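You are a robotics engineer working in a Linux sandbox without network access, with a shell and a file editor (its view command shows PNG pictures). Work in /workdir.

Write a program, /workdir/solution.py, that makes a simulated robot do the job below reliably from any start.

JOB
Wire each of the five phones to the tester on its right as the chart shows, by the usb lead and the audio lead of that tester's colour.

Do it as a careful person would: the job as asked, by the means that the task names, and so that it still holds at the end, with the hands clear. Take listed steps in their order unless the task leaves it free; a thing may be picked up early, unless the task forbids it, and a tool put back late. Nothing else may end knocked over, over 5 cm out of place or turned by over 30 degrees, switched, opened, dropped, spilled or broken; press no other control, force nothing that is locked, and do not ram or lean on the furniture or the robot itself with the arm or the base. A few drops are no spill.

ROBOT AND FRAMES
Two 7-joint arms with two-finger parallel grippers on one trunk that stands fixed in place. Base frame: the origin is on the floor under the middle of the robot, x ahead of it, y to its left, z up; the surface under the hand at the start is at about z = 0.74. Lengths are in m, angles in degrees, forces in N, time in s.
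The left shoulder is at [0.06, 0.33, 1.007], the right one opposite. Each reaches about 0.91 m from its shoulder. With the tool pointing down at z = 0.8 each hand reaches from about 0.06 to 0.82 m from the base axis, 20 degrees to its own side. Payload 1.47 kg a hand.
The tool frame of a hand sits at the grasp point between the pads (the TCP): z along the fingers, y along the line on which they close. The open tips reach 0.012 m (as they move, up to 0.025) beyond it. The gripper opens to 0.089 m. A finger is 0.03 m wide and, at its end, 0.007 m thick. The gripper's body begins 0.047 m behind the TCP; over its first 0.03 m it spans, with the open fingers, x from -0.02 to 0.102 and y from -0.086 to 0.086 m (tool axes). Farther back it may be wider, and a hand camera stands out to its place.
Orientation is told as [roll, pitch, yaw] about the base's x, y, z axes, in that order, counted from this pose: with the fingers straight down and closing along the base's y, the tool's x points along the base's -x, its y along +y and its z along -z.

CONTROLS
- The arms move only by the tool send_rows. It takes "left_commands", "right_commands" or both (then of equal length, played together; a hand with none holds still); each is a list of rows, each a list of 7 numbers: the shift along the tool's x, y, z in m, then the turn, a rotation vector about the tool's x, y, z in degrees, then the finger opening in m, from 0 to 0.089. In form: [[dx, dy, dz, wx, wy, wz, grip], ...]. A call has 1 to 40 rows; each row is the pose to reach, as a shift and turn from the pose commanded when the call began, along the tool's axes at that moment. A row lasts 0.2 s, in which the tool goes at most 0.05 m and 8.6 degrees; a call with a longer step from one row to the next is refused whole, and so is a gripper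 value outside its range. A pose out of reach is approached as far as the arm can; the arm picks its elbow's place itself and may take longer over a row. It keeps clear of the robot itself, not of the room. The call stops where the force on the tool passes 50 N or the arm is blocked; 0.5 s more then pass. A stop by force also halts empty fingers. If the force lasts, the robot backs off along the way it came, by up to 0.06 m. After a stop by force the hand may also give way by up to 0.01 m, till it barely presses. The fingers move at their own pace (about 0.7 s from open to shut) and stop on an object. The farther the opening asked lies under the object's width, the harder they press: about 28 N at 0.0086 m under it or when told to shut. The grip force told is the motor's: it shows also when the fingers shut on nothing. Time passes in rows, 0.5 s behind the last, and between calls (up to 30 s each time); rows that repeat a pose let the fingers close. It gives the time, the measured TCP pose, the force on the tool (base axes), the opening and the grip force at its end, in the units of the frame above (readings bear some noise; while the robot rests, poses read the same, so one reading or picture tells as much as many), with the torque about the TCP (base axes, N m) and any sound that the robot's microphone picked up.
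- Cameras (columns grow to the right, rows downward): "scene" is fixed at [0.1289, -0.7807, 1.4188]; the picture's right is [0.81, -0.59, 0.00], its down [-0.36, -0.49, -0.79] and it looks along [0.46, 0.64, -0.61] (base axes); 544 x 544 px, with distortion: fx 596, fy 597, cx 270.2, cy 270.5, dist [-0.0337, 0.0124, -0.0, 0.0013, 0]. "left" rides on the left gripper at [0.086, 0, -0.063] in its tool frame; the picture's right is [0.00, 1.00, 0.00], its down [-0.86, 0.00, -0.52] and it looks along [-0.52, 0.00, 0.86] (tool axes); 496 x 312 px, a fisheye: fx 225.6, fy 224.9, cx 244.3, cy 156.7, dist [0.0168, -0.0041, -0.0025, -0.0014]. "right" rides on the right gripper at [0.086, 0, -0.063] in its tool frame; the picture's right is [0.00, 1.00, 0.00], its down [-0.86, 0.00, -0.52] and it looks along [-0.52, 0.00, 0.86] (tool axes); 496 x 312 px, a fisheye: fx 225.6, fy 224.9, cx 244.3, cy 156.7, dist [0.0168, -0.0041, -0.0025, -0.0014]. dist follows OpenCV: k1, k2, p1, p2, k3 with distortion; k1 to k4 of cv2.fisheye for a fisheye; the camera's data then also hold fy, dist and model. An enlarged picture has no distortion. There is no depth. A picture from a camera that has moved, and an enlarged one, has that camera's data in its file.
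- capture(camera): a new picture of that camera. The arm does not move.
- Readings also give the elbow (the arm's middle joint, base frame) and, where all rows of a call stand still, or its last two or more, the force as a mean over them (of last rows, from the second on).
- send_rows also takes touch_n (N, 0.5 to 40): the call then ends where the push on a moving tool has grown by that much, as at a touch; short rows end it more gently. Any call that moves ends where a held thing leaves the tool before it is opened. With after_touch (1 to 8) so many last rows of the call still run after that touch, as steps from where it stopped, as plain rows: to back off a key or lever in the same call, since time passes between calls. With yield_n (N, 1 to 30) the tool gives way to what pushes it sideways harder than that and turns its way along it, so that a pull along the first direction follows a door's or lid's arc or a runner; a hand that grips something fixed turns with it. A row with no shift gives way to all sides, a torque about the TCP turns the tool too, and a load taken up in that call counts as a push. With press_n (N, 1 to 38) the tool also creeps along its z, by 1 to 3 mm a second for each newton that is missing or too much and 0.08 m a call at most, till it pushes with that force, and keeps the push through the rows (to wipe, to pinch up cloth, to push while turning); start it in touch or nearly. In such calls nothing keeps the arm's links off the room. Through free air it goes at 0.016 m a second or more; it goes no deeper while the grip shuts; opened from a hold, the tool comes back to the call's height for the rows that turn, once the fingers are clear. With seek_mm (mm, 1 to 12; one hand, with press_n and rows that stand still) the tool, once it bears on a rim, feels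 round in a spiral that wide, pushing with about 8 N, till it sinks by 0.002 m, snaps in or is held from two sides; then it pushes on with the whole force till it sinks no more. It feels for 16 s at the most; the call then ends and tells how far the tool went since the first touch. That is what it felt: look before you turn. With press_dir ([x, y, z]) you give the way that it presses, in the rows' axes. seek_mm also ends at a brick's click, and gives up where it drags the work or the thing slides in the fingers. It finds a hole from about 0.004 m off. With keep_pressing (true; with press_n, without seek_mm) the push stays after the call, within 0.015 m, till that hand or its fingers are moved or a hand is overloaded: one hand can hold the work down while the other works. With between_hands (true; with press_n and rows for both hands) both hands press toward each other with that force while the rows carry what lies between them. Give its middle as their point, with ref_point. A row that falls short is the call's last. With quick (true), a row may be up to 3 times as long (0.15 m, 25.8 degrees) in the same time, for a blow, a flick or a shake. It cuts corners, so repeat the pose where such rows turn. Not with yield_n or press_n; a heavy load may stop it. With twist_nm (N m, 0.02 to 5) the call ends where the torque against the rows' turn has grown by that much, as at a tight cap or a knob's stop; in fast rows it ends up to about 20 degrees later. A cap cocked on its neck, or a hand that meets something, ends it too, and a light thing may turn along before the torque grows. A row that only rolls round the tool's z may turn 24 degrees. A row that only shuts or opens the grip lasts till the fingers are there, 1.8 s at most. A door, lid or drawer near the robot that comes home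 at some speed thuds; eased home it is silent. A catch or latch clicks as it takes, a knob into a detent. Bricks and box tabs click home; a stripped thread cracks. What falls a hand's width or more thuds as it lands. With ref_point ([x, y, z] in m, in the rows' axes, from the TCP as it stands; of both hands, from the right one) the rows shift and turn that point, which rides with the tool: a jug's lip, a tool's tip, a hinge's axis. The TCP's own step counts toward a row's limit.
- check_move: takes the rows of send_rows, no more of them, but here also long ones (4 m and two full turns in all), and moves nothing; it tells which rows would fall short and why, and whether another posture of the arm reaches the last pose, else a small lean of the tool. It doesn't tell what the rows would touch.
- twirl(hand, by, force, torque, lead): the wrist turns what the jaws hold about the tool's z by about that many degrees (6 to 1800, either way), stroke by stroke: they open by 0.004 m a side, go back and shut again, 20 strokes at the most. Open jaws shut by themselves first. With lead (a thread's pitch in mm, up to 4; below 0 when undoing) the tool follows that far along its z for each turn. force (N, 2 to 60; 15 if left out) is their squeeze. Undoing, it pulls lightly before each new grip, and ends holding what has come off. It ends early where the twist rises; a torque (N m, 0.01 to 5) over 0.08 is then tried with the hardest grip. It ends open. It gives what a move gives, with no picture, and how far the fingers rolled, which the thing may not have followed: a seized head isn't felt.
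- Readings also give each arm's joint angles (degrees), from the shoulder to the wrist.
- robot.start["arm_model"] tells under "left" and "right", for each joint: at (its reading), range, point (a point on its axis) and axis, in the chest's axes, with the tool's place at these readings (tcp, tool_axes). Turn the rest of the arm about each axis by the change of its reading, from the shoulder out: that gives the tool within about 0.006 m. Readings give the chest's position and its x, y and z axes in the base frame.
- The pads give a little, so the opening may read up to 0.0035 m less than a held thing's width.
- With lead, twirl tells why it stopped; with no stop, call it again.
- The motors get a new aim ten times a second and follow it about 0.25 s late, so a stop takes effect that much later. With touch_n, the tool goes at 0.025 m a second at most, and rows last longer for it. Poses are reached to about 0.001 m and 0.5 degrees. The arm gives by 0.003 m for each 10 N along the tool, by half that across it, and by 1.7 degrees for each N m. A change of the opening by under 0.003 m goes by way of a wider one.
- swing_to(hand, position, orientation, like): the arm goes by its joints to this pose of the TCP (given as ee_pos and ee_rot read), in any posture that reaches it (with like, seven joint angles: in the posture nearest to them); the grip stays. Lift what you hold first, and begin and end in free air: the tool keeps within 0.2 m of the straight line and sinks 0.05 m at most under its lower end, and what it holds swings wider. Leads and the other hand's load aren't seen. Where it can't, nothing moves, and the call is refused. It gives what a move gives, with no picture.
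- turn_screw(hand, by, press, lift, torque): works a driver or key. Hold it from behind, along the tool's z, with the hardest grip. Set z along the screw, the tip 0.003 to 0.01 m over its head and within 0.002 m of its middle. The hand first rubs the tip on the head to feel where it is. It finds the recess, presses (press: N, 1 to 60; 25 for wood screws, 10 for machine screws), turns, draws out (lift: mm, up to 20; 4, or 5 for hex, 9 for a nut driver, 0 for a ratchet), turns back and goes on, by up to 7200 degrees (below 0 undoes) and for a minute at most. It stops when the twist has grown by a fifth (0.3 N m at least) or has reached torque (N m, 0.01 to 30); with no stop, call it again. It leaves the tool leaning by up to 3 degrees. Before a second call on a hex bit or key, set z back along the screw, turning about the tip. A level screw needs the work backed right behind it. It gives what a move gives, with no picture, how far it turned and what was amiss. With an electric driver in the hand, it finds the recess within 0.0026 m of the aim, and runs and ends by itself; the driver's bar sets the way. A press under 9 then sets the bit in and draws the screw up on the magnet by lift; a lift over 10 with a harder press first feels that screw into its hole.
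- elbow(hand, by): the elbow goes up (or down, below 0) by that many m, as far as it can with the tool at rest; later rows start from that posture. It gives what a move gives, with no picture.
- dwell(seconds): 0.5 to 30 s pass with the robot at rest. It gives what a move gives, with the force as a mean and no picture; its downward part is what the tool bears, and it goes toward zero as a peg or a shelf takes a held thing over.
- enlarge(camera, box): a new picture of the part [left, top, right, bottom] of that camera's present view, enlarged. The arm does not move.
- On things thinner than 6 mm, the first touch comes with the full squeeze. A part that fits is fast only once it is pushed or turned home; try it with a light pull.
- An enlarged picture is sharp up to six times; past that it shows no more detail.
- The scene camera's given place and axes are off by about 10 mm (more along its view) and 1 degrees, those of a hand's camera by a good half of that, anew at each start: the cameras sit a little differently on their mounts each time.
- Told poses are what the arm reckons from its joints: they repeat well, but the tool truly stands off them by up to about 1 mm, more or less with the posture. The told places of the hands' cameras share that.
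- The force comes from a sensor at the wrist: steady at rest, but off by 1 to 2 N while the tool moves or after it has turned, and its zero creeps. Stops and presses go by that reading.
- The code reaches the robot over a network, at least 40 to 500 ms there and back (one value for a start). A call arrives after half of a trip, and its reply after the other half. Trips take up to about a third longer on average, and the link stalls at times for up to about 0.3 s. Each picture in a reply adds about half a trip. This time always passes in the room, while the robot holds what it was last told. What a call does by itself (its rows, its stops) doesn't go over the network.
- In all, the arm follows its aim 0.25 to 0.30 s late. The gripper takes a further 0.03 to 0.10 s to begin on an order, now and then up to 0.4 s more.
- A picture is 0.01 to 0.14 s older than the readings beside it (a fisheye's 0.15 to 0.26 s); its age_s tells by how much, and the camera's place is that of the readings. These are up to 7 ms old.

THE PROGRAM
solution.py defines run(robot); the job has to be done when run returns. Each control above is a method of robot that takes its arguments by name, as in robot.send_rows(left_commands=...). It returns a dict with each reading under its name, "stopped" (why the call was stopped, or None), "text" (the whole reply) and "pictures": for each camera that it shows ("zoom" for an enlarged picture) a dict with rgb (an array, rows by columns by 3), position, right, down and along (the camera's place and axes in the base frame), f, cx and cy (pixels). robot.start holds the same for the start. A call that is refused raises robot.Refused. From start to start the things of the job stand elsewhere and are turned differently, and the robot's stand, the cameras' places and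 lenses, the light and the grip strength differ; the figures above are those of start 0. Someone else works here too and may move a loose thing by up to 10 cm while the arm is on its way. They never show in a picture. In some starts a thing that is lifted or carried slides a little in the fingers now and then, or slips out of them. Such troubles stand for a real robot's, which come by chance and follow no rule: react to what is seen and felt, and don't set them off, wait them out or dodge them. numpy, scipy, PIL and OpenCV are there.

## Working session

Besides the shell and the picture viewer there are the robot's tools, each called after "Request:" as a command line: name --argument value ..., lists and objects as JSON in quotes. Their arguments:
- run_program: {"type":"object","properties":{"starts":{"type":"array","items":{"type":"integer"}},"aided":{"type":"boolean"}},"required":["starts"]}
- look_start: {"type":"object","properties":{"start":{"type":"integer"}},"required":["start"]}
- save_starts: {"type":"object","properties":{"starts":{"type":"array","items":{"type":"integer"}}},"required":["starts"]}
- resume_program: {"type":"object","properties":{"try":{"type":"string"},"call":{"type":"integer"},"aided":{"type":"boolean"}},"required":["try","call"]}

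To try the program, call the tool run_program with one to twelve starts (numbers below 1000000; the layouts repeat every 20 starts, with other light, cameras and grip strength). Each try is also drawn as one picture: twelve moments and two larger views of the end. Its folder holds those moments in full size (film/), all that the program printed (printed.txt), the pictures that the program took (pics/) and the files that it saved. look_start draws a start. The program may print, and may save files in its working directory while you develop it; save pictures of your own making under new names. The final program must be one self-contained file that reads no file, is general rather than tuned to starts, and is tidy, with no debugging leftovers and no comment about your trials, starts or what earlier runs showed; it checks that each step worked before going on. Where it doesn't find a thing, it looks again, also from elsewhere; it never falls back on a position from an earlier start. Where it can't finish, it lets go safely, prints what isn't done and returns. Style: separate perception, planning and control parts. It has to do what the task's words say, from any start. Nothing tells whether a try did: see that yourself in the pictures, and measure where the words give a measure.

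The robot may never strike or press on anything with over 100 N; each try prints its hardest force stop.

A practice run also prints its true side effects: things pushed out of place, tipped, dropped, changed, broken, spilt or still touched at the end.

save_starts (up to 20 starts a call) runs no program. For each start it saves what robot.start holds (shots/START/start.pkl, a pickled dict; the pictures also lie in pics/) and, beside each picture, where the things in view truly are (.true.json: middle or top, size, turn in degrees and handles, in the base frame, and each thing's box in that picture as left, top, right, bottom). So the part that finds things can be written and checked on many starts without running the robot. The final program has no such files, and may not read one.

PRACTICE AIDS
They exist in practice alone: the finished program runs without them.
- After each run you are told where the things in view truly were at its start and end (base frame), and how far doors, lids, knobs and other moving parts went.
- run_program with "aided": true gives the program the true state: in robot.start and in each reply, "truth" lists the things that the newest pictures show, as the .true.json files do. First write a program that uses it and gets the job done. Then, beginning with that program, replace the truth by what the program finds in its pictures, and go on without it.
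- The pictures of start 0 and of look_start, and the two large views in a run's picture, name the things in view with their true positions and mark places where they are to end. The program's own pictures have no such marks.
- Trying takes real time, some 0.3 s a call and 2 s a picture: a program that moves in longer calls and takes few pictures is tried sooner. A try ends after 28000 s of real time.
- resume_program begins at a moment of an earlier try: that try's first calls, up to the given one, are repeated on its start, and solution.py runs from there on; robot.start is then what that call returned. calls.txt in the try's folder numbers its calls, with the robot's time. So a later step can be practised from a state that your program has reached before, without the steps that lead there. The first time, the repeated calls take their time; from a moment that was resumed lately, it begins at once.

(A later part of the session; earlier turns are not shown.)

```bash
cd /workdir && wc -l src/*.py && cat dev/mk.sh && cat src/00_head.py && cat src/40_plan.py
```

```text
  149 src/00_head.py
  124 src/10_view.py
  126 src/20_rack.py
  328 src/30_leads.py
  545 src/40_plan.py
  180 src/50_control.py
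  355 src/60_skills.py
 1807 total
#!/bin/bash
cd /workdir && cat src/*.py dev/tail.py dev/${1:-main1}.py > solution.py && python3 -c "import ast;ast.parse(open('solution.py').read())" && (python3 -m pyflakes solution.py 2>/dev/null || true)
"""Wires five phones to their testers with the usb and audio leads of each tester's colour.

Each lead is lifted by its bend, which frees it from the others, and laid down in front of its
station; then its plugs are picked up one by one and pushed home. The file has four parts:
the model of the things, perception, planning and control; run() at the end ties them together.

Lengths are in m and angles in radians. Once the rack of stations is found, all places are told
in its frame: the origin lies on the table under the middle of the sockets' face, the first axis
points into the sockets, the second to the left and the third up. A place on the table is a
complex number, ahead + 1j * left, so that multiplying by heading(angle) turns it.
"""
from collections import Counter, defaultdict
from dataclasses import dataclass, field, replace
from functools import cache, cached_property, partial, reduce
from itertools import combinations, product

import cv2
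import numpy as np
from scipy import ndimage
from scipy.optimize import least_squares
from scipy.spatial.transform import Rotation

# ======================================================================================
# Model: the robot and the things of the job
# ======================================================================================

MM = 0.001
DEG = np.pi / 180
UP = np.array([0.0, 0.0, 1.0])

SIDES = {"left": 1, "right": -1}
TOOL_DOWN = np.diag([-1.0, 1.0, -1.0])
FINGER_REACH = 0.026        # from the TCP to the tips of nearly shut fingers
FINGER_HALF_WIDTH = 0.015
FINGER_THICKNESS = 0.007
WIDE_OPEN = 0.089
NOMINAL_TABLE_Z = 0.74

PAINTS = {"red": (3, 0.68), "yellow": (48, 0.75), "green": (129, 0.52), "blue": (220, 0.66), "purple": (270, 0.54)}
COLOURS = list(PAINTS)      # each paint is told by its hue in degrees and its saturation

CABLE_LENGTH = 0.32
CABLE_RADIUS = 0.0015
RELIEF_LENGTH = 0.009       # of the sleeve between a plug's body and its cable
SLEEVE_RADIUS = 0.0028
BODY_HEIGHT = 0.0076
EDGE_RADIUS = 0.002         # of a plug's body


@dataclass(frozen=True)
class PlugShape:
    width: float
    length: float
    pin_length: float
    mouth: tuple            # half the width and half the height of its socket's mouth
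    held_length: float      # of its outline, as the hand's camera sees it lying level in the fingers
    seated_length: float    # by which its body stands out from the face when it is home


PLUGS = {
    "small": PlugShape(0.0122, 0.0225, 0.007, (0.00475, 0.00185), 0.0242, 0.0225),
    "wide": PlugShape(0.0158, 0.026, 0.009, (0.00655, 0.00285), 0.0285, 0.026),
    "audio": PlugShape(0.0095, 0.0225, 0.014, (0.0023, 0.0023), 0.0231, 0.0211),
}

# For each lead: the device, the kind of plug and the offset to the left of the station's middle.
WIRING = {
    "usb": (("phone", "small", 0.0323), ("tester", "wide", -0.0265)),
    "audio": (("phone", "audio", 0.0584), ("tester", "audio", -0.0584)),
}
SOCKET_HEIGHT = 0.0358
SOCKET_RIM = 0.0007
STATION_PITCH = 0.158
PLATE_FRONT = -0.009        # the rack's base plate stands out in front of the face
TABLE_FRONT, TABLE_HALF_WIDTH = -0.3, 0.43
TESTER_OFFSET, TESTER_WIDTH, TESTER_LENGTH, TESTER_TOP = -0.0425, 0.064, 0.115, 0.049


@dataclass(frozen=True)
class Socket:
    colour: str
    lead: str
    device: str
    kind: str
    left: float

    @property
    def key(self):
        return self.colour, self.lead

    @property
    def point(self):
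        return above(1j * self.left, SOCKET_HEIGHT)

    def __str__(self):
        return f"{self.colour} {self.lead} lead into the {self.device}"


def sockets_of(colours):
    """All sockets of a rack whose testers have these colours from left to right."""
    return [Socket(colour, lead, device, kind, ((len(colours) - 1) / 2 - index) * STATION_PITCH + offset)
            for index, colour in enumerate(colours)
            for lead, ends in WIRING.items() for device, kind, offset in ends]


@dataclass(frozen=True)
class Frame:
    """A level frame, given by its origin and yaw in the robot's base frame."""
    origin: np.ndarray
    yaw: float = 0.0

    def to_base(self, points):
        return self.origin + np.asarray(points, float) @ turn(yaw=self.yaw).T

    def from_base(self, points):
        return (np.asarray(points, float) - self.origin) @ turn(yaw=self.yaw)


def heading(angle):
    return np.exp(1j * np.asarray(angle))


def wrap(angle):
    return (angle + np.pi) % (2 * np.pi) - np.pi


def turn(roll=0.0, pitch=0.0, yaw=0.0):
    return Rotation.from_euler("xyz", [roll, pitch, yaw]).as_matrix()


def lattice(aheads, lefts):
    """All places with one of these distances ahead and one of these to the left."""
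    return (np.reshape(aheads, (-1, 1)) + 1j * np.asarray(lefts)).ravel()


def rectangle(back, front, half_width):
    """The corners of a rectangle that lies along the first axis."""
    return lattice([back, front], [-half_width, half_width])[[0, 1, 3, 2]]


def above(places, height):
    """The points at that height over places on the table."""
    return np.stack(np.broadcast_arrays(np.real(places), np.imag(places), height), axis=-1)


def under(point):
    return complex(point[0], point[1])


# ======================================================================================
# Planning: reach
# ======================================================================================

SHOULDER = np.array([0.06, 0.33, 1.007])
WRIST_HEIGHT = 0.273        # above the finger tips
STEEPEST_LEAN = 15 * DEG    # of fingers that reach for a cable near the robot
WRIST_RANGE = (0.25, 0.694)     # of its distance from the shoulder


def pose_at(place, height, yaw=0.0, pitch=0.0, roll=0.0):
    return np.array([place.real, place.imag, height, roll, pitch, yaw], float)


def leaning(yaw, lean):
    """The pitch and the roll of a hand at that yaw whose fingers lean towards the robot."""
    return {"pitch": lean * np.cos(yaw), "roll": lean * np.sin(yaw)}


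def raised(pose, height):
    return np.array([*pose[:2], height, *pose[3:]])


def advanced(pose, distance):
    return np.array([pose[0] + distance, *pose[1:]])


def own_yaw(side, yaw):
    """That yaw, counted within the range through which this hand's wrist can turn."""
    middle = SIDES[side] * 115 * DEG
    return middle + wrap(yaw - middle)


@dataclass
class Arm:
    """What one arm can reach near the table."""
    side: str
    frame: Frame

    @property
    def sign(self):
        return SIDES[self.side]

    def outwards(self, place):
        """How far a place lies out to this arm's own side."""
        return self.sign * self.frame.to_base(above(place, 0))[..., 1]

    def reaches(self, places, yaw=0.0, pitch=0.0, height=0.0):
        shoulder = under(self.frame.from_base(SHOULDER * [1, self.sign, 1]))
        distances = np.hypot(np.abs(places + WRIST_HEIGHT * np.sin(pitch) * heading(yaw) - shoulder), height)
        return (WRIST_RANGE[0] < distances) & (distances < WRIST_RANGE[1])

    def least_turn(self, place):
        """The wrist turns far to its own side, but to the other only this far, and less the farther out it is."""
        return max(-50 + 92 * self.outwards(place), -45) * DEG

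    def lean_at(self, place):
        """The least lean towards the robot at which the hand reaches a place near it, or None."""
        return next((lean for lean in np.linspace(0, STEEPEST_LEAN, 16) if self.reaches(place, 0, lean)), None)

    def flip_for(self, place, yaw):
        """The turn, none or a half, that lets the hand lie along that yaw."""
        return 0.0 if self.sign * wrap(yaw) > self.least_turn(place) else self.sign * np.pi

    def way_to_hold(self, plug, socket):
        """The yaw and the pitch at which the hand can take a plug and bring it home, or None."""
        turned, least = self.sign * own_yaw(self.side, plug.yaw), self.least_turn(plug.middle)
        if not least - 15 * DEG < turned < 170 * DEG:
            return None
        yaw = self.sign * max(turned, least)
        return next(((yaw, pitch) for pitch in self.pitches_at(socket) if self.reaches(plug.middle, yaw, pitch)), None)

    def pitches_at(self, socket):
        """The pitches at which the hand reaches a socket, the most upright first."""
        return [pitch for pitch in np.arange(0, -13, -1) * DEG if self.reaches(1j * socket.left - GRASP_BACK, 0, pitch)]


# ======================================================================================
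# Planning: grasps
# ======================================================================================

GRASP_BACK = 0.018          # from a plug body's front to the middle of the fingers
OVER_CABLES = 0.003         # a height at which the finger tips pass over cables and still get a plug


@dataclass
class Grasp:
    """Where and how far the finger tips go down, along which way the thing lies between them, and how open they are."""
    place: complex
    yaw: float
    opening: float
    height: float = None    # None: till they feel the table
    pitch: float = 0.0
    roll: float = 0.0

    def pose(self, height):
        """The pose in which the lowest corners of the finger tips are at that height."""
        corner = FINGER_HALF_WIDTH * np.sin(abs(self.pitch)) + (self.opening / 2 + FINGER_THICKNESS) * np.sin(abs(self.roll))
        return pose_at(self.place, height + corner, self.yaw, self.pitch, self.roll)


class Room:
    """What is in the way on the table: cables, and solid things such as plugs and the rack."""

    def __init__(self, table, seated, leaving=None):
        """The lead that is leaving does not count."""
        grid = self.grid = table.grid
        thin = (table.strengths > 0.4).astype(np.uint8)
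        solids = (grid.places.real > PLATE_FRONT).astype(np.uint8)
        for plug in (plug for colour in COLOURS for plug in table.plugs(colour)):
            own = thin[COLOURS.index(plug.colour)]
            grid.paint(own, plug.outline(2.5 * MM), value=0)
            grid.paint(own, [plug.middle, plug.tail], 9 * MM, value=0)
            if not (leaving and plug in leaving.plugs):
                grid.paint(solids, plug.outline())
                grid.paint(solids, plug.pin_outline())
        for path in leaving.paths if leaving else []:
            grid.paint(thin[COLOURS.index(leaving.colour)], path, 8 * MM, value=0)
        for socket in seated:
            shape = PLUGS[socket.kind]
            grid.paint(solids, 1j * socket.left + rectangle(-shape.length, 0, shape.width / 2))
            grid.paint(solids, lattice([0, -0.05], [socket.left]), 4 * MM)
        cables = thin.max(axis=0)
        solids |= cv2.morphologyEx(cables, cv2.MORPH_OPEN, disc(grid.cells(4 * MM)))
        self.cables, self.solids = np.float32(cables), np.float32(solids)

    @cached_property
    def distances(self):
        return [cv2.distanceTransform(np.uint8(mask == 0), cv2.DIST_L2, 3) * np.float32(self.grid.cell)
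                for mask in (self.solids, self.cables)]

    def crowding(self, places):
        """The cost of laying a plug on these places (last axis), for want of room round it."""
        from_solids, from_cables = (self.grid.read(distances, places).min(axis=-1) for distances in self.distances)
        from_edge = TABLE_HALF_WIDTH - np.abs(places.imag).max(axis=-1)
        return sum(cost * np.square(1 - np.minimum(distance / wanted, 1))
                   for cost, distance, wanted in [(20, from_solids, 0.028), (4, from_cables, 0.016), (20, from_edge, 0.035)])

    def grasp_round(self, outline, place, yaw, margins):
        """A grasp that leaves margins to the right and left of an outline, and the shares of the
        fingers' way that solid things and cables take up."""
        lefts = ((outline - place) / heading(yaw)).imag
        edges, sides = np.array([lefts.min(), lefts.max()]), np.array([-1, 1])
        opened = edges + sides * margins
        swept = np.linspace(edges + sides * 1.3 * MM, opened + sides * (FINGER_THICKNESS + MM), 7).ravel()
        swept = place + lattice(np.linspace(-FINGER_HALF_WIDTH, FINGER_HALF_WIDTH, 13), swept) * heading(yaw)
        shares = (np.mean(self.grid.read(mask, swept) > 0.5) for mask in (self.solids, self.cables))
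        return Grasp(place + 1j * opened.mean() * heading(yaw), yaw, np.ptp(opened)), *shares


def plug_grasp(plug, yaw, room):
    """The cost and the best grasp of a plug's body at that yaw; the grasp is None if there is no room for any."""
    outline = replace(plug, width=max(plug.width, PLUGS[plug.kind].width)).outline()
    best = np.inf, None
    for back, *margins in product([0, 4 * MM], *[[4.5 * MM, 3 * MM, 1.5 * MM]] * 2):
        grasp, solids, cables = room.grasp_round(outline, plug.at(plug.length / 2 - GRASP_BACK - back), yaw, margins)
        cost = (back + 9 * MM - sum(margins)) / 0.012 + (cables > 0) + 8 * cables
        if not solids and cost < best[0]:
            best = cost, replace(grasp, height=OVER_CABLES if cables else None)
    return best


def cable_grasps(path, indices, room):
    """Yields (cost, index, grasp) for grasps at points of a cable's path; their yaws point to its start."""
    for index, skew in product(indices, np.array([0, -15, 15]) * DEG):
        held = path[max(index - 4, 0):index + 5]
        yaw = np.angle(held[0] - held[-1]) + skew
        outline = np.add.outer(held, 2.5j * MM * heading(yaw) * np.array([-1, 1]))
        grasp, solids, cables = room.grasp_round(outline, path[index], yaw, np.array([2.5 * MM] * 2))
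        if not solids:
            yield 2 * abs(skew) + 6 * (cables > 0) + 40 * cables, index, grasp


def is_covered(table, plug):
    """Whether a cable of another colour lies on a plug's body."""
    places = plug.at(lattice(np.linspace(-0.45, 0.45, 12) * plug.length, np.array([-0.15, 0.15]) * plug.width))
    return table.cover(plug.colour, places).max() > 0.5


# ======================================================================================
# Planning: how leads get in each other's way
# ======================================================================================

LOOP_REACH = 0.18           # from the face, of a lead that is plugged in


def intrusion(places, back, front, half_width):
    """From 0 to 1, how far any of the places (last axis) reach into a strip along the first axis."""
    depths = np.minimum(half_width - np.abs(places.imag), np.minimum(places.real - back, front - places.real))
    return np.clip(depths.max(axis=-1) / 0.015, 0, 1)


def covered_places(table, lead):
    """Where cables of other colours lie on a lead."""
    return lead.course[table.cover(lead.colour, lead.course) > 0.5]
< truncated lines 356-487 >
...r None."""
        offers = [(cost - URGENCY * lead.half_wired, step) for lead in self.leads if self.may_try(lead)
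                  for cost, step in self.offers(lead) if cost < np.inf]
        log('leads', [(l.key[0][0] + l.key[1][0], [e.plug and (cmm(e.plug.middle), round(e.plug.yaw / DEG)) for e in l.ends]) for l in self.leads if self.records[l.key].steps or not l.whole])  #DBG
        log('offers', ' '.join('%s:%.1f' % (getattr(o[1], 'why', '') + short(o[1]), o[0]) for o in sorted(offers, key=lambda o: o[0])[:12]))  #DBG
        step = cheapest(offers)[1]
        if isinstance(step, PlugIn):
            lead = next(lead for lead in self.leads if step.end in lead.ends)
            step.refuge = LANDING_PLACES[np.argmin(self.plug_landings(lead, step.end) + 100 * ~step.arm.reaches(LANDING_PLACES))]
        return step

    def may_try(self, lead):
        return self.records[lead.key].steps < STEPS_PER_LEAD

    def others(self, lead):
        return [other for other in self.leads if other is not lead]

    def mouths_of(self, lead):
        return 1j * np.array([socket.left for socket in self.progress.sockets if socket.key == lead.key])

    def offers(self, lead):
        """Yields the offers for a lead: to plug it in from where it lies, to carry it to its
        station first, or to lay one of its plugs where it is easier to take."""
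        mouths, is_loose = self.mouths_of(lead), not lead.half_wired

        def harms(burdened, swept):
            return {other: burdened * burden(self.table, lead, other)
                    + max(swept * sweeping(lead, mouths, other), is_loose * covering(lead, mouths, other))
                    for other in self.others(lead)}

        direct = cheapest(self.plug_ins(lead))
        yield self.with_way_cleared(direct, harms(10, 6 * is_loose), lead)
        if is_loose:
            yield self.with_way_cleared(cheapest(self.relays(lead, self.landings_at_station(lead))), harms(3, 0), lead)
        if direct[0] > FAIR_RISK:
            yield self.with_way_cleared(cheapest(self.shifts(lead)), harms(10, 6), lead)

    def with_way_cleared(self, offer, harms, *served):
        """Adds to an offer the harm that each other lead does to it, or, if it is less, the cost of
        getting that lead out of the way of those served; that step then comes first."""
        cost, step = offer
        clearings = []
        for other, harm in harms.items():
            clearing = self.clearing(other, *served) if step and harm > 3 and len(served) < 3 else NO_OFFER
            if clearing[0] < harm:
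                clearings.append(clearing)
            cost += min(harm, clearing[0])
        if clearings and len(served) == 1:  #DBG
            first = replace(cheapest(clearings)[1]); first.why = '%s(%.0f)<' % (short(step), offer[0]); return cost, first  #DBG
        return cost, cheapest(clearings)[1] or step

    def clearing(self, lead, *served):
        """The offer to get a lead out of the way of the leads served."""
        if lead.half_wired or not self.may_try(lead):
            return NO_OFFER
        burdens = {other: burden(self.table, lead, other) for other in self.others(lead)}
        ways = [(cheapest(self.relays(lead, self.landings_aside(lead, served))), 3), (self.parking(lead), 8)]
        return cheapest(self.with_way_cleared(offer, {other: weight * share for other, share in burdens.items()}, *served, lead)
                        for offer, weight in ways)

    # ---- Plugging in

    def plug_ins(self, lead):
        """Yields the offers to plug in an end of a lead from where it lies."""
        for end, arm in product(lead.ends, self.arms):
            hold = end.plug and arm.way_to_hold(end.plug, end.socket)
            cost, grasp = plug_grasp(end.plug, hold[0], self.room) if hold else NO_OFFER
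            if grasp is None:
                continue
            step = PlugIn(arm, end)
            cost += (8 * is_covered(self.table, end.plug) + 3.5 * self.records[lead.key].setbacks[step.tag] - 6 * hold[1]
                     + 4 * abs(wrap(hold[0] - end.plug.yaw)) + 5 * max(-arm.outwards(1j * end.socket.left), 0))
            yield cost + sum(self.risk_to_other_end(end, other) for other in lead.ends if other is not end), step

    def risk_to_other_end(self, end, other):
        """The other plug stays where it is and turns away, the more the farther the lead has to go."""
        if other.plug is None:
            return 10
        start, rest = end.plug.middle, other.plug.middle
        way = 1j * end.socket.left - 0.06 - start
        passes_it = ((rest - start) / way).real > 0 and (way.imag > 0) == (rest.imag > start.imag) and abs(way.imag) > 0.02
        travel = (end.socket.left + other.socket.left - start.imag - rest.imag) / 2
        plugs = [plug.middle for colour in COLOURS for plug in self.table.plugs(colour) if plug not in (end.plug, other.plug)]
        return (min(plug_grasp(other.plug, other.plug.yaw, self.room)[0], 9) / 1.5 + 7 * is_covered(self.table, other.plug)
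                + 4 * nearness(rest, plugs, 0.03) + 3 * passes_it + min(np.square(travel / 0.045), 7))

    # ---- The costs of laying things down on each of the LANDING_PLACES

    def landings(self, lead, plug_lefts):
        """For plugs at these offsets from each place."""
        bodies = [LANDING_PLACES[:, None] + lattice(np.arange(-0.024, 0.021, 0.004), [left]) for left in plug_lefts]
        return sum(map(self.room_without(lead).crowding, bodies)) + 3 * nearness(LANDING_PLACES, self.records[lead.key].landings)

    def plug_landings(self, lead, end):
        """For one plug, which should lie before its socket and away from its lead's other plug."""
        others = [plug.middle for plug in lead.plugs if plug is not end.plug]
        return (self.landings(lead, [0]) + np.abs((LANDING_PLACES + 0.08 - 1j * end.socket.left) / 0.09) ** 2
                + 20 * nearness(LANDING_PLACES, others, 0.03))

    def lead_landings(self, lead, served=()):
        """For a whole lead, which should not lie on other loose ones, and least of all on those served."""
        return self.landings(lead, [LANDING_GAP / 2, -LANDING_GAP / 2]) + sum(
            (20 if other in served else 4) * intrusion(other.course[::6] - LANDING_PLACES[:, None], -0.175, 0.035, 0.06)
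            for other in self.others(lead))

    def landings_at_station(self, lead):
        return self.lead_landings(lead) + np.abs((LANDING_PLACES + 0.07 - self.mouths_of(lead).mean()) / 0.05) ** 2

    def landings_aside(self, lead, served):
        """For a lead that has to wait: its bend should be free to take, and no work be left at the stations there."""
        bends = LANDING_PLACES[:, None] - LANDING_LENGTH + lattice([-0.004, 0.004], np.arange(-0.015, 0.016, 0.005))
        home = self.mouths_of(lead).mean()
        costs = (self.lead_landings(lead, served) + 5 * self.room_without(lead).crowding(bends)
                 + np.abs(LANDING_PLACES.imag - home.imag) / 0.15)
        costs += 6 * ~np.any([arm.reaches(bends[:, 0]) & arm.reaches(home - 0.1, height=FLIGHT_HEIGHT) for arm in self.arms], axis=0)
        for colour, middle in {other.colour: self.mouths_of(other).mean() for other in self.leads}.items():
            cost = 60 if colour == served[0].colour else 3 * (colour != lead.colour)
            costs += cost * intrusion(LANDING_PLACES[:, None] - middle, -1, 1, 0.14)
        return costs

    # ---- Moving a lead

    def relays(self, lead, landings):
        """Yields the offers to lift a lead by its very middle, which frees it from the others, and to lay
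        it down on top of them. Lifted elsewhere, it would kink."""
        end = next(end for end in lead.ends if end.path is not None)
        middle = (len(end.path) - 1) / 2 if lead.whole else CABLE_LENGTH / 2 / TRACE_STEP
        plugs = np.mean([plug.middle for plug in lead.plugs])
        lift_off = complex(min(plugs.real, -0.2 if covered_places(self.table, lead).size else -0.08), plugs.imag)
        touch_downs, bends = LANDING_PLACES + HANG_LENGTH - LANDING_LENGTH, LANDING_PLACES - LANDING_LENGTH
        grasps = list(cable_grasps(end.path, range(int(middle) - 1, int(middle) + 3), self.room_without(lead)))
        for arm in (arm for arm in self.arms if arm.reaches(lift_off, height=FLIGHT_HEIGHT)):
            in_reach = arm.reaches(touch_downs, height=FLIGHT_HEIGHT) & arm.reaches(bends - 0.005) & (bends.real > TABLE_FRONT + 0.01)
            costs = np.where(in_reach, landings / 2 + 10 * np.maximum(-arm.outwards(bends), 0), np.inf)
            best = costs.argmin()
            for cost, index, grasp in grasps:
                piece = end.path[index - 8:index + 9]
                lean = arm.lean_at(grasp.place)
                yaw = arm.sign * (15 * DEG + (arm.sign * grasp.yaw - 15 * DEG) % np.pi)
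                opens_ahead = arm.sign * ((piece.mean() - grasp.place) / heading(yaw)).imag < 0
                if lean is None or (lean > 7 * DEG and grasp.place.real > TABLE_FRONT) or not opens_ahead:
                    continue
                grasp = replace(grasp, yaw=yaw, **leaning(yaw, lean))
                yield (2 + cost + abs(index - middle) + 3 * (not lead.whole) + 12 * lean + costs[best]
                       + 10 * max(-arm.outwards(grasp.place), 0) + self.records[lead.key].weariness(grasp),
                       Move(arm, end, grasp, 2 * CABLE_RADIUS, piece, LANDING_PLACES[best],
                            *self.relay_way(grasp, lift_off, touch_downs[best], arm.sign * np.pi / 2)))

    @staticmethod
    def relay_way(grasp, lift_off, touch_down, last_yaw):
        """The way up and the flight of a lead held by its middle: it rises and sinks in arcs round its plugs."""
        angles = np.linspace(0, np.pi / 2, 7)
        arc = list(zip(np.cos(angles), np.sin(angles)))
        rise = [pose_at(lift_off + (grasp.place - lift_off) * cos, HANG_LENGTH * sin, grasp.yaw, roll=grasp.roll * cos)
                for cos, sin in arc[1:]]
        descent = [pose_at(touch_down - HANG_LENGTH * sin, max(HANG_LENGTH * cos, DRAG_HEIGHT), last_yaw) for cos, sin in arc]
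        return [*rise, raised(rise[-1], FLIGHT_HEIGHT)], [raised(descent[0], FLIGHT_HEIGHT), *descent]

    def parking(self, lead):
        """The offer to drag a lead backwards by one leg, till its plugs lie beyond the reach of the loops."""
        return cheapest(offer for end in lead.ends for offer in self.drags(lead, end)) if len(lead.plugs) == 2 else NO_OFFER

    def drags(self, lead, end):
        """A lead that is dragged keeps its shape, and swings round behind the fingers as a trailer does."""
        room, pivot = self.room_without(lead), end.path[24]
        bodies = np.array([plug.at(lattice(np.arange(-0.04, 0.021, 0.005), [-0.005, 0.005])) for plug in lead.plugs])
        fronts = np.array([plug.front for plug in lead.plugs])
        goals = lattice(list(PARKING_LINES), np.arange(-0.1, 0.101, 0.01))
        shifts = np.minimum(goals.real - fronts.real.max(), -0.01) + 1j * goals.imag
        swings = wrap(np.angle(-shifts) - np.angle(end.plug.middle - pivot)) * (1 - np.exp(-np.abs(shifts) / 0.11))
        shifts += goals.real - (pivot + shifts[:, None] + np.outer(heading(swings), fronts - pivot)).real.max(axis=1)
        costs = np.square(shifts.imag / 0.06) + 2 * np.abs(swings) + [PARKING_LINES[line] for line in goals.real]
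        for share, weight in [(0.5, 0.2), (0.75, 0.3), (1, 0.6)]:
            moved = pivot + share * shifts[:, None, None] + heading(share * swings)[:, None, None] * (bodies - pivot)
            costs += weight * room.crowding(moved).sum(axis=1)
        costs += room.crowding(moved.mean(axis=1) - 0.08 * heading(end.plug.yaw + swings)[:, None]) / 3
        costs += 100 * (shifts.real > -0.01)
        for (cost, index, grasp), arm in product(cable_grasps(end.path, range(14, 33), self.room), self.arms):
            targets = pivot + shifts + heading(swings) * (grasp.place - pivot)
            fair = costs + 8 * (arm.outwards(targets) < 0) + 100 * ((arm.outwards(targets) < -0.08) | ~arm.reaches(targets, 0, STEEPEST_LEAN))
            best, yaw = fair.argmin(), wrap(grasp.yaw)
            flip = max((arm.flip_for(grasp.place, yaw + swing) for swing in (0, swings[best])), key=abs)
            leans = arm.lean_at(grasp.place), arm.lean_at(targets[best])
            if None in leans or (flip and max(leans) > 8 * DEG):
                continue
            first, last = np.cos(flip) * np.array(leans)
            way = [pose_at(grasp.place, DRAG_HEIGHT, yaw + flip, first), pose_at(targets[best], DRAG_HEIGHT, yaw + flip + swings[best], last)]
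            yield (7 + cost + np.square((index - 26) / 8) + 8 * sum(leans) + abs(flip) / 3 + fair[best] + self.records[lead.key].weariness(grasp),
                   Move(arm, end, replace(grasp, yaw=yaw + flip, pitch=first), 2 * CABLE_RADIUS,
                        end.path[index - 8:index + 9], fronts.mean() + shifts[best], way))

    def shifts(self, lead):
        """Yields the offers to lay one end down so that it points at the rack. It is held by the plug, or
        else by the cable behind it, and then first drawn out backwards."""
        for end in (end for end in lead.ends if end.path is not None):
            landings = self.plug_landings(lead, end) + 4 * (not lead.half_wired)
            for (cost, grasp, width, to_plug, piece), arm in product(self.grasps_near_plug(end), self.arms):
                targets = LANDING_PLACES - to_plug
                costs = landings + np.where(arm.reaches(targets), np.abs(targets - grasp.place) / 0.1, np.inf)
                if not arm.reaches(grasp.place):
                    continue
                best, yaw, flip = costs.argmin(), wrap(grasp.yaw), arm.flip_for(grasp.place, grasp.yaw)
                height, drawn = (CARRY_HEIGHT, 0) if width > 2 * CABLE_RADIUS else (DRAG_HEIGHT, 0.03)
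                overturn = arm.sign * 20 * DEG * bool(flip)
                way = [pose_at(grasp.place - drawn * heading(yaw), height, yaw + flip), pose_at(targets[best], height, flip + overturn)]
                yield (cost + costs[best] / 2 + 2 * self.records[lead.key].weariness(grasp),
                       Move(arm, end, replace(grasp, yaw=yaw + flip), width, piece, LANDING_PLACES[best], way))

    def grasps_near_plug(self, end):
        """Yields the cost, the grasp, the width of what it takes, its distance from the plug and the piece of lead round it."""
        plug, path = end.plug, end.path
        for cost, index, grasp in cable_grasps(path, range(2, 24), self.room):
            yield 7 + cost + 0.25 * index, grasp, 2 * CABLE_RADIUS, 0.02 + index * TRACE_STEP, path[max(index - 8, 0):index + 9]
        cost, grasp = plug_grasp(plug, plug.yaw, self.room) if plug and not is_covered(self.table, plug) else NO_OFFER
        if grasp:
            piece = np.append(np.linspace(plug.middle, plug.tail, 5), path[1:6])
            yield 4 + cost, grasp, PLUGS[plug.kind].width, abs(plug.middle - grasp.place), piece
```

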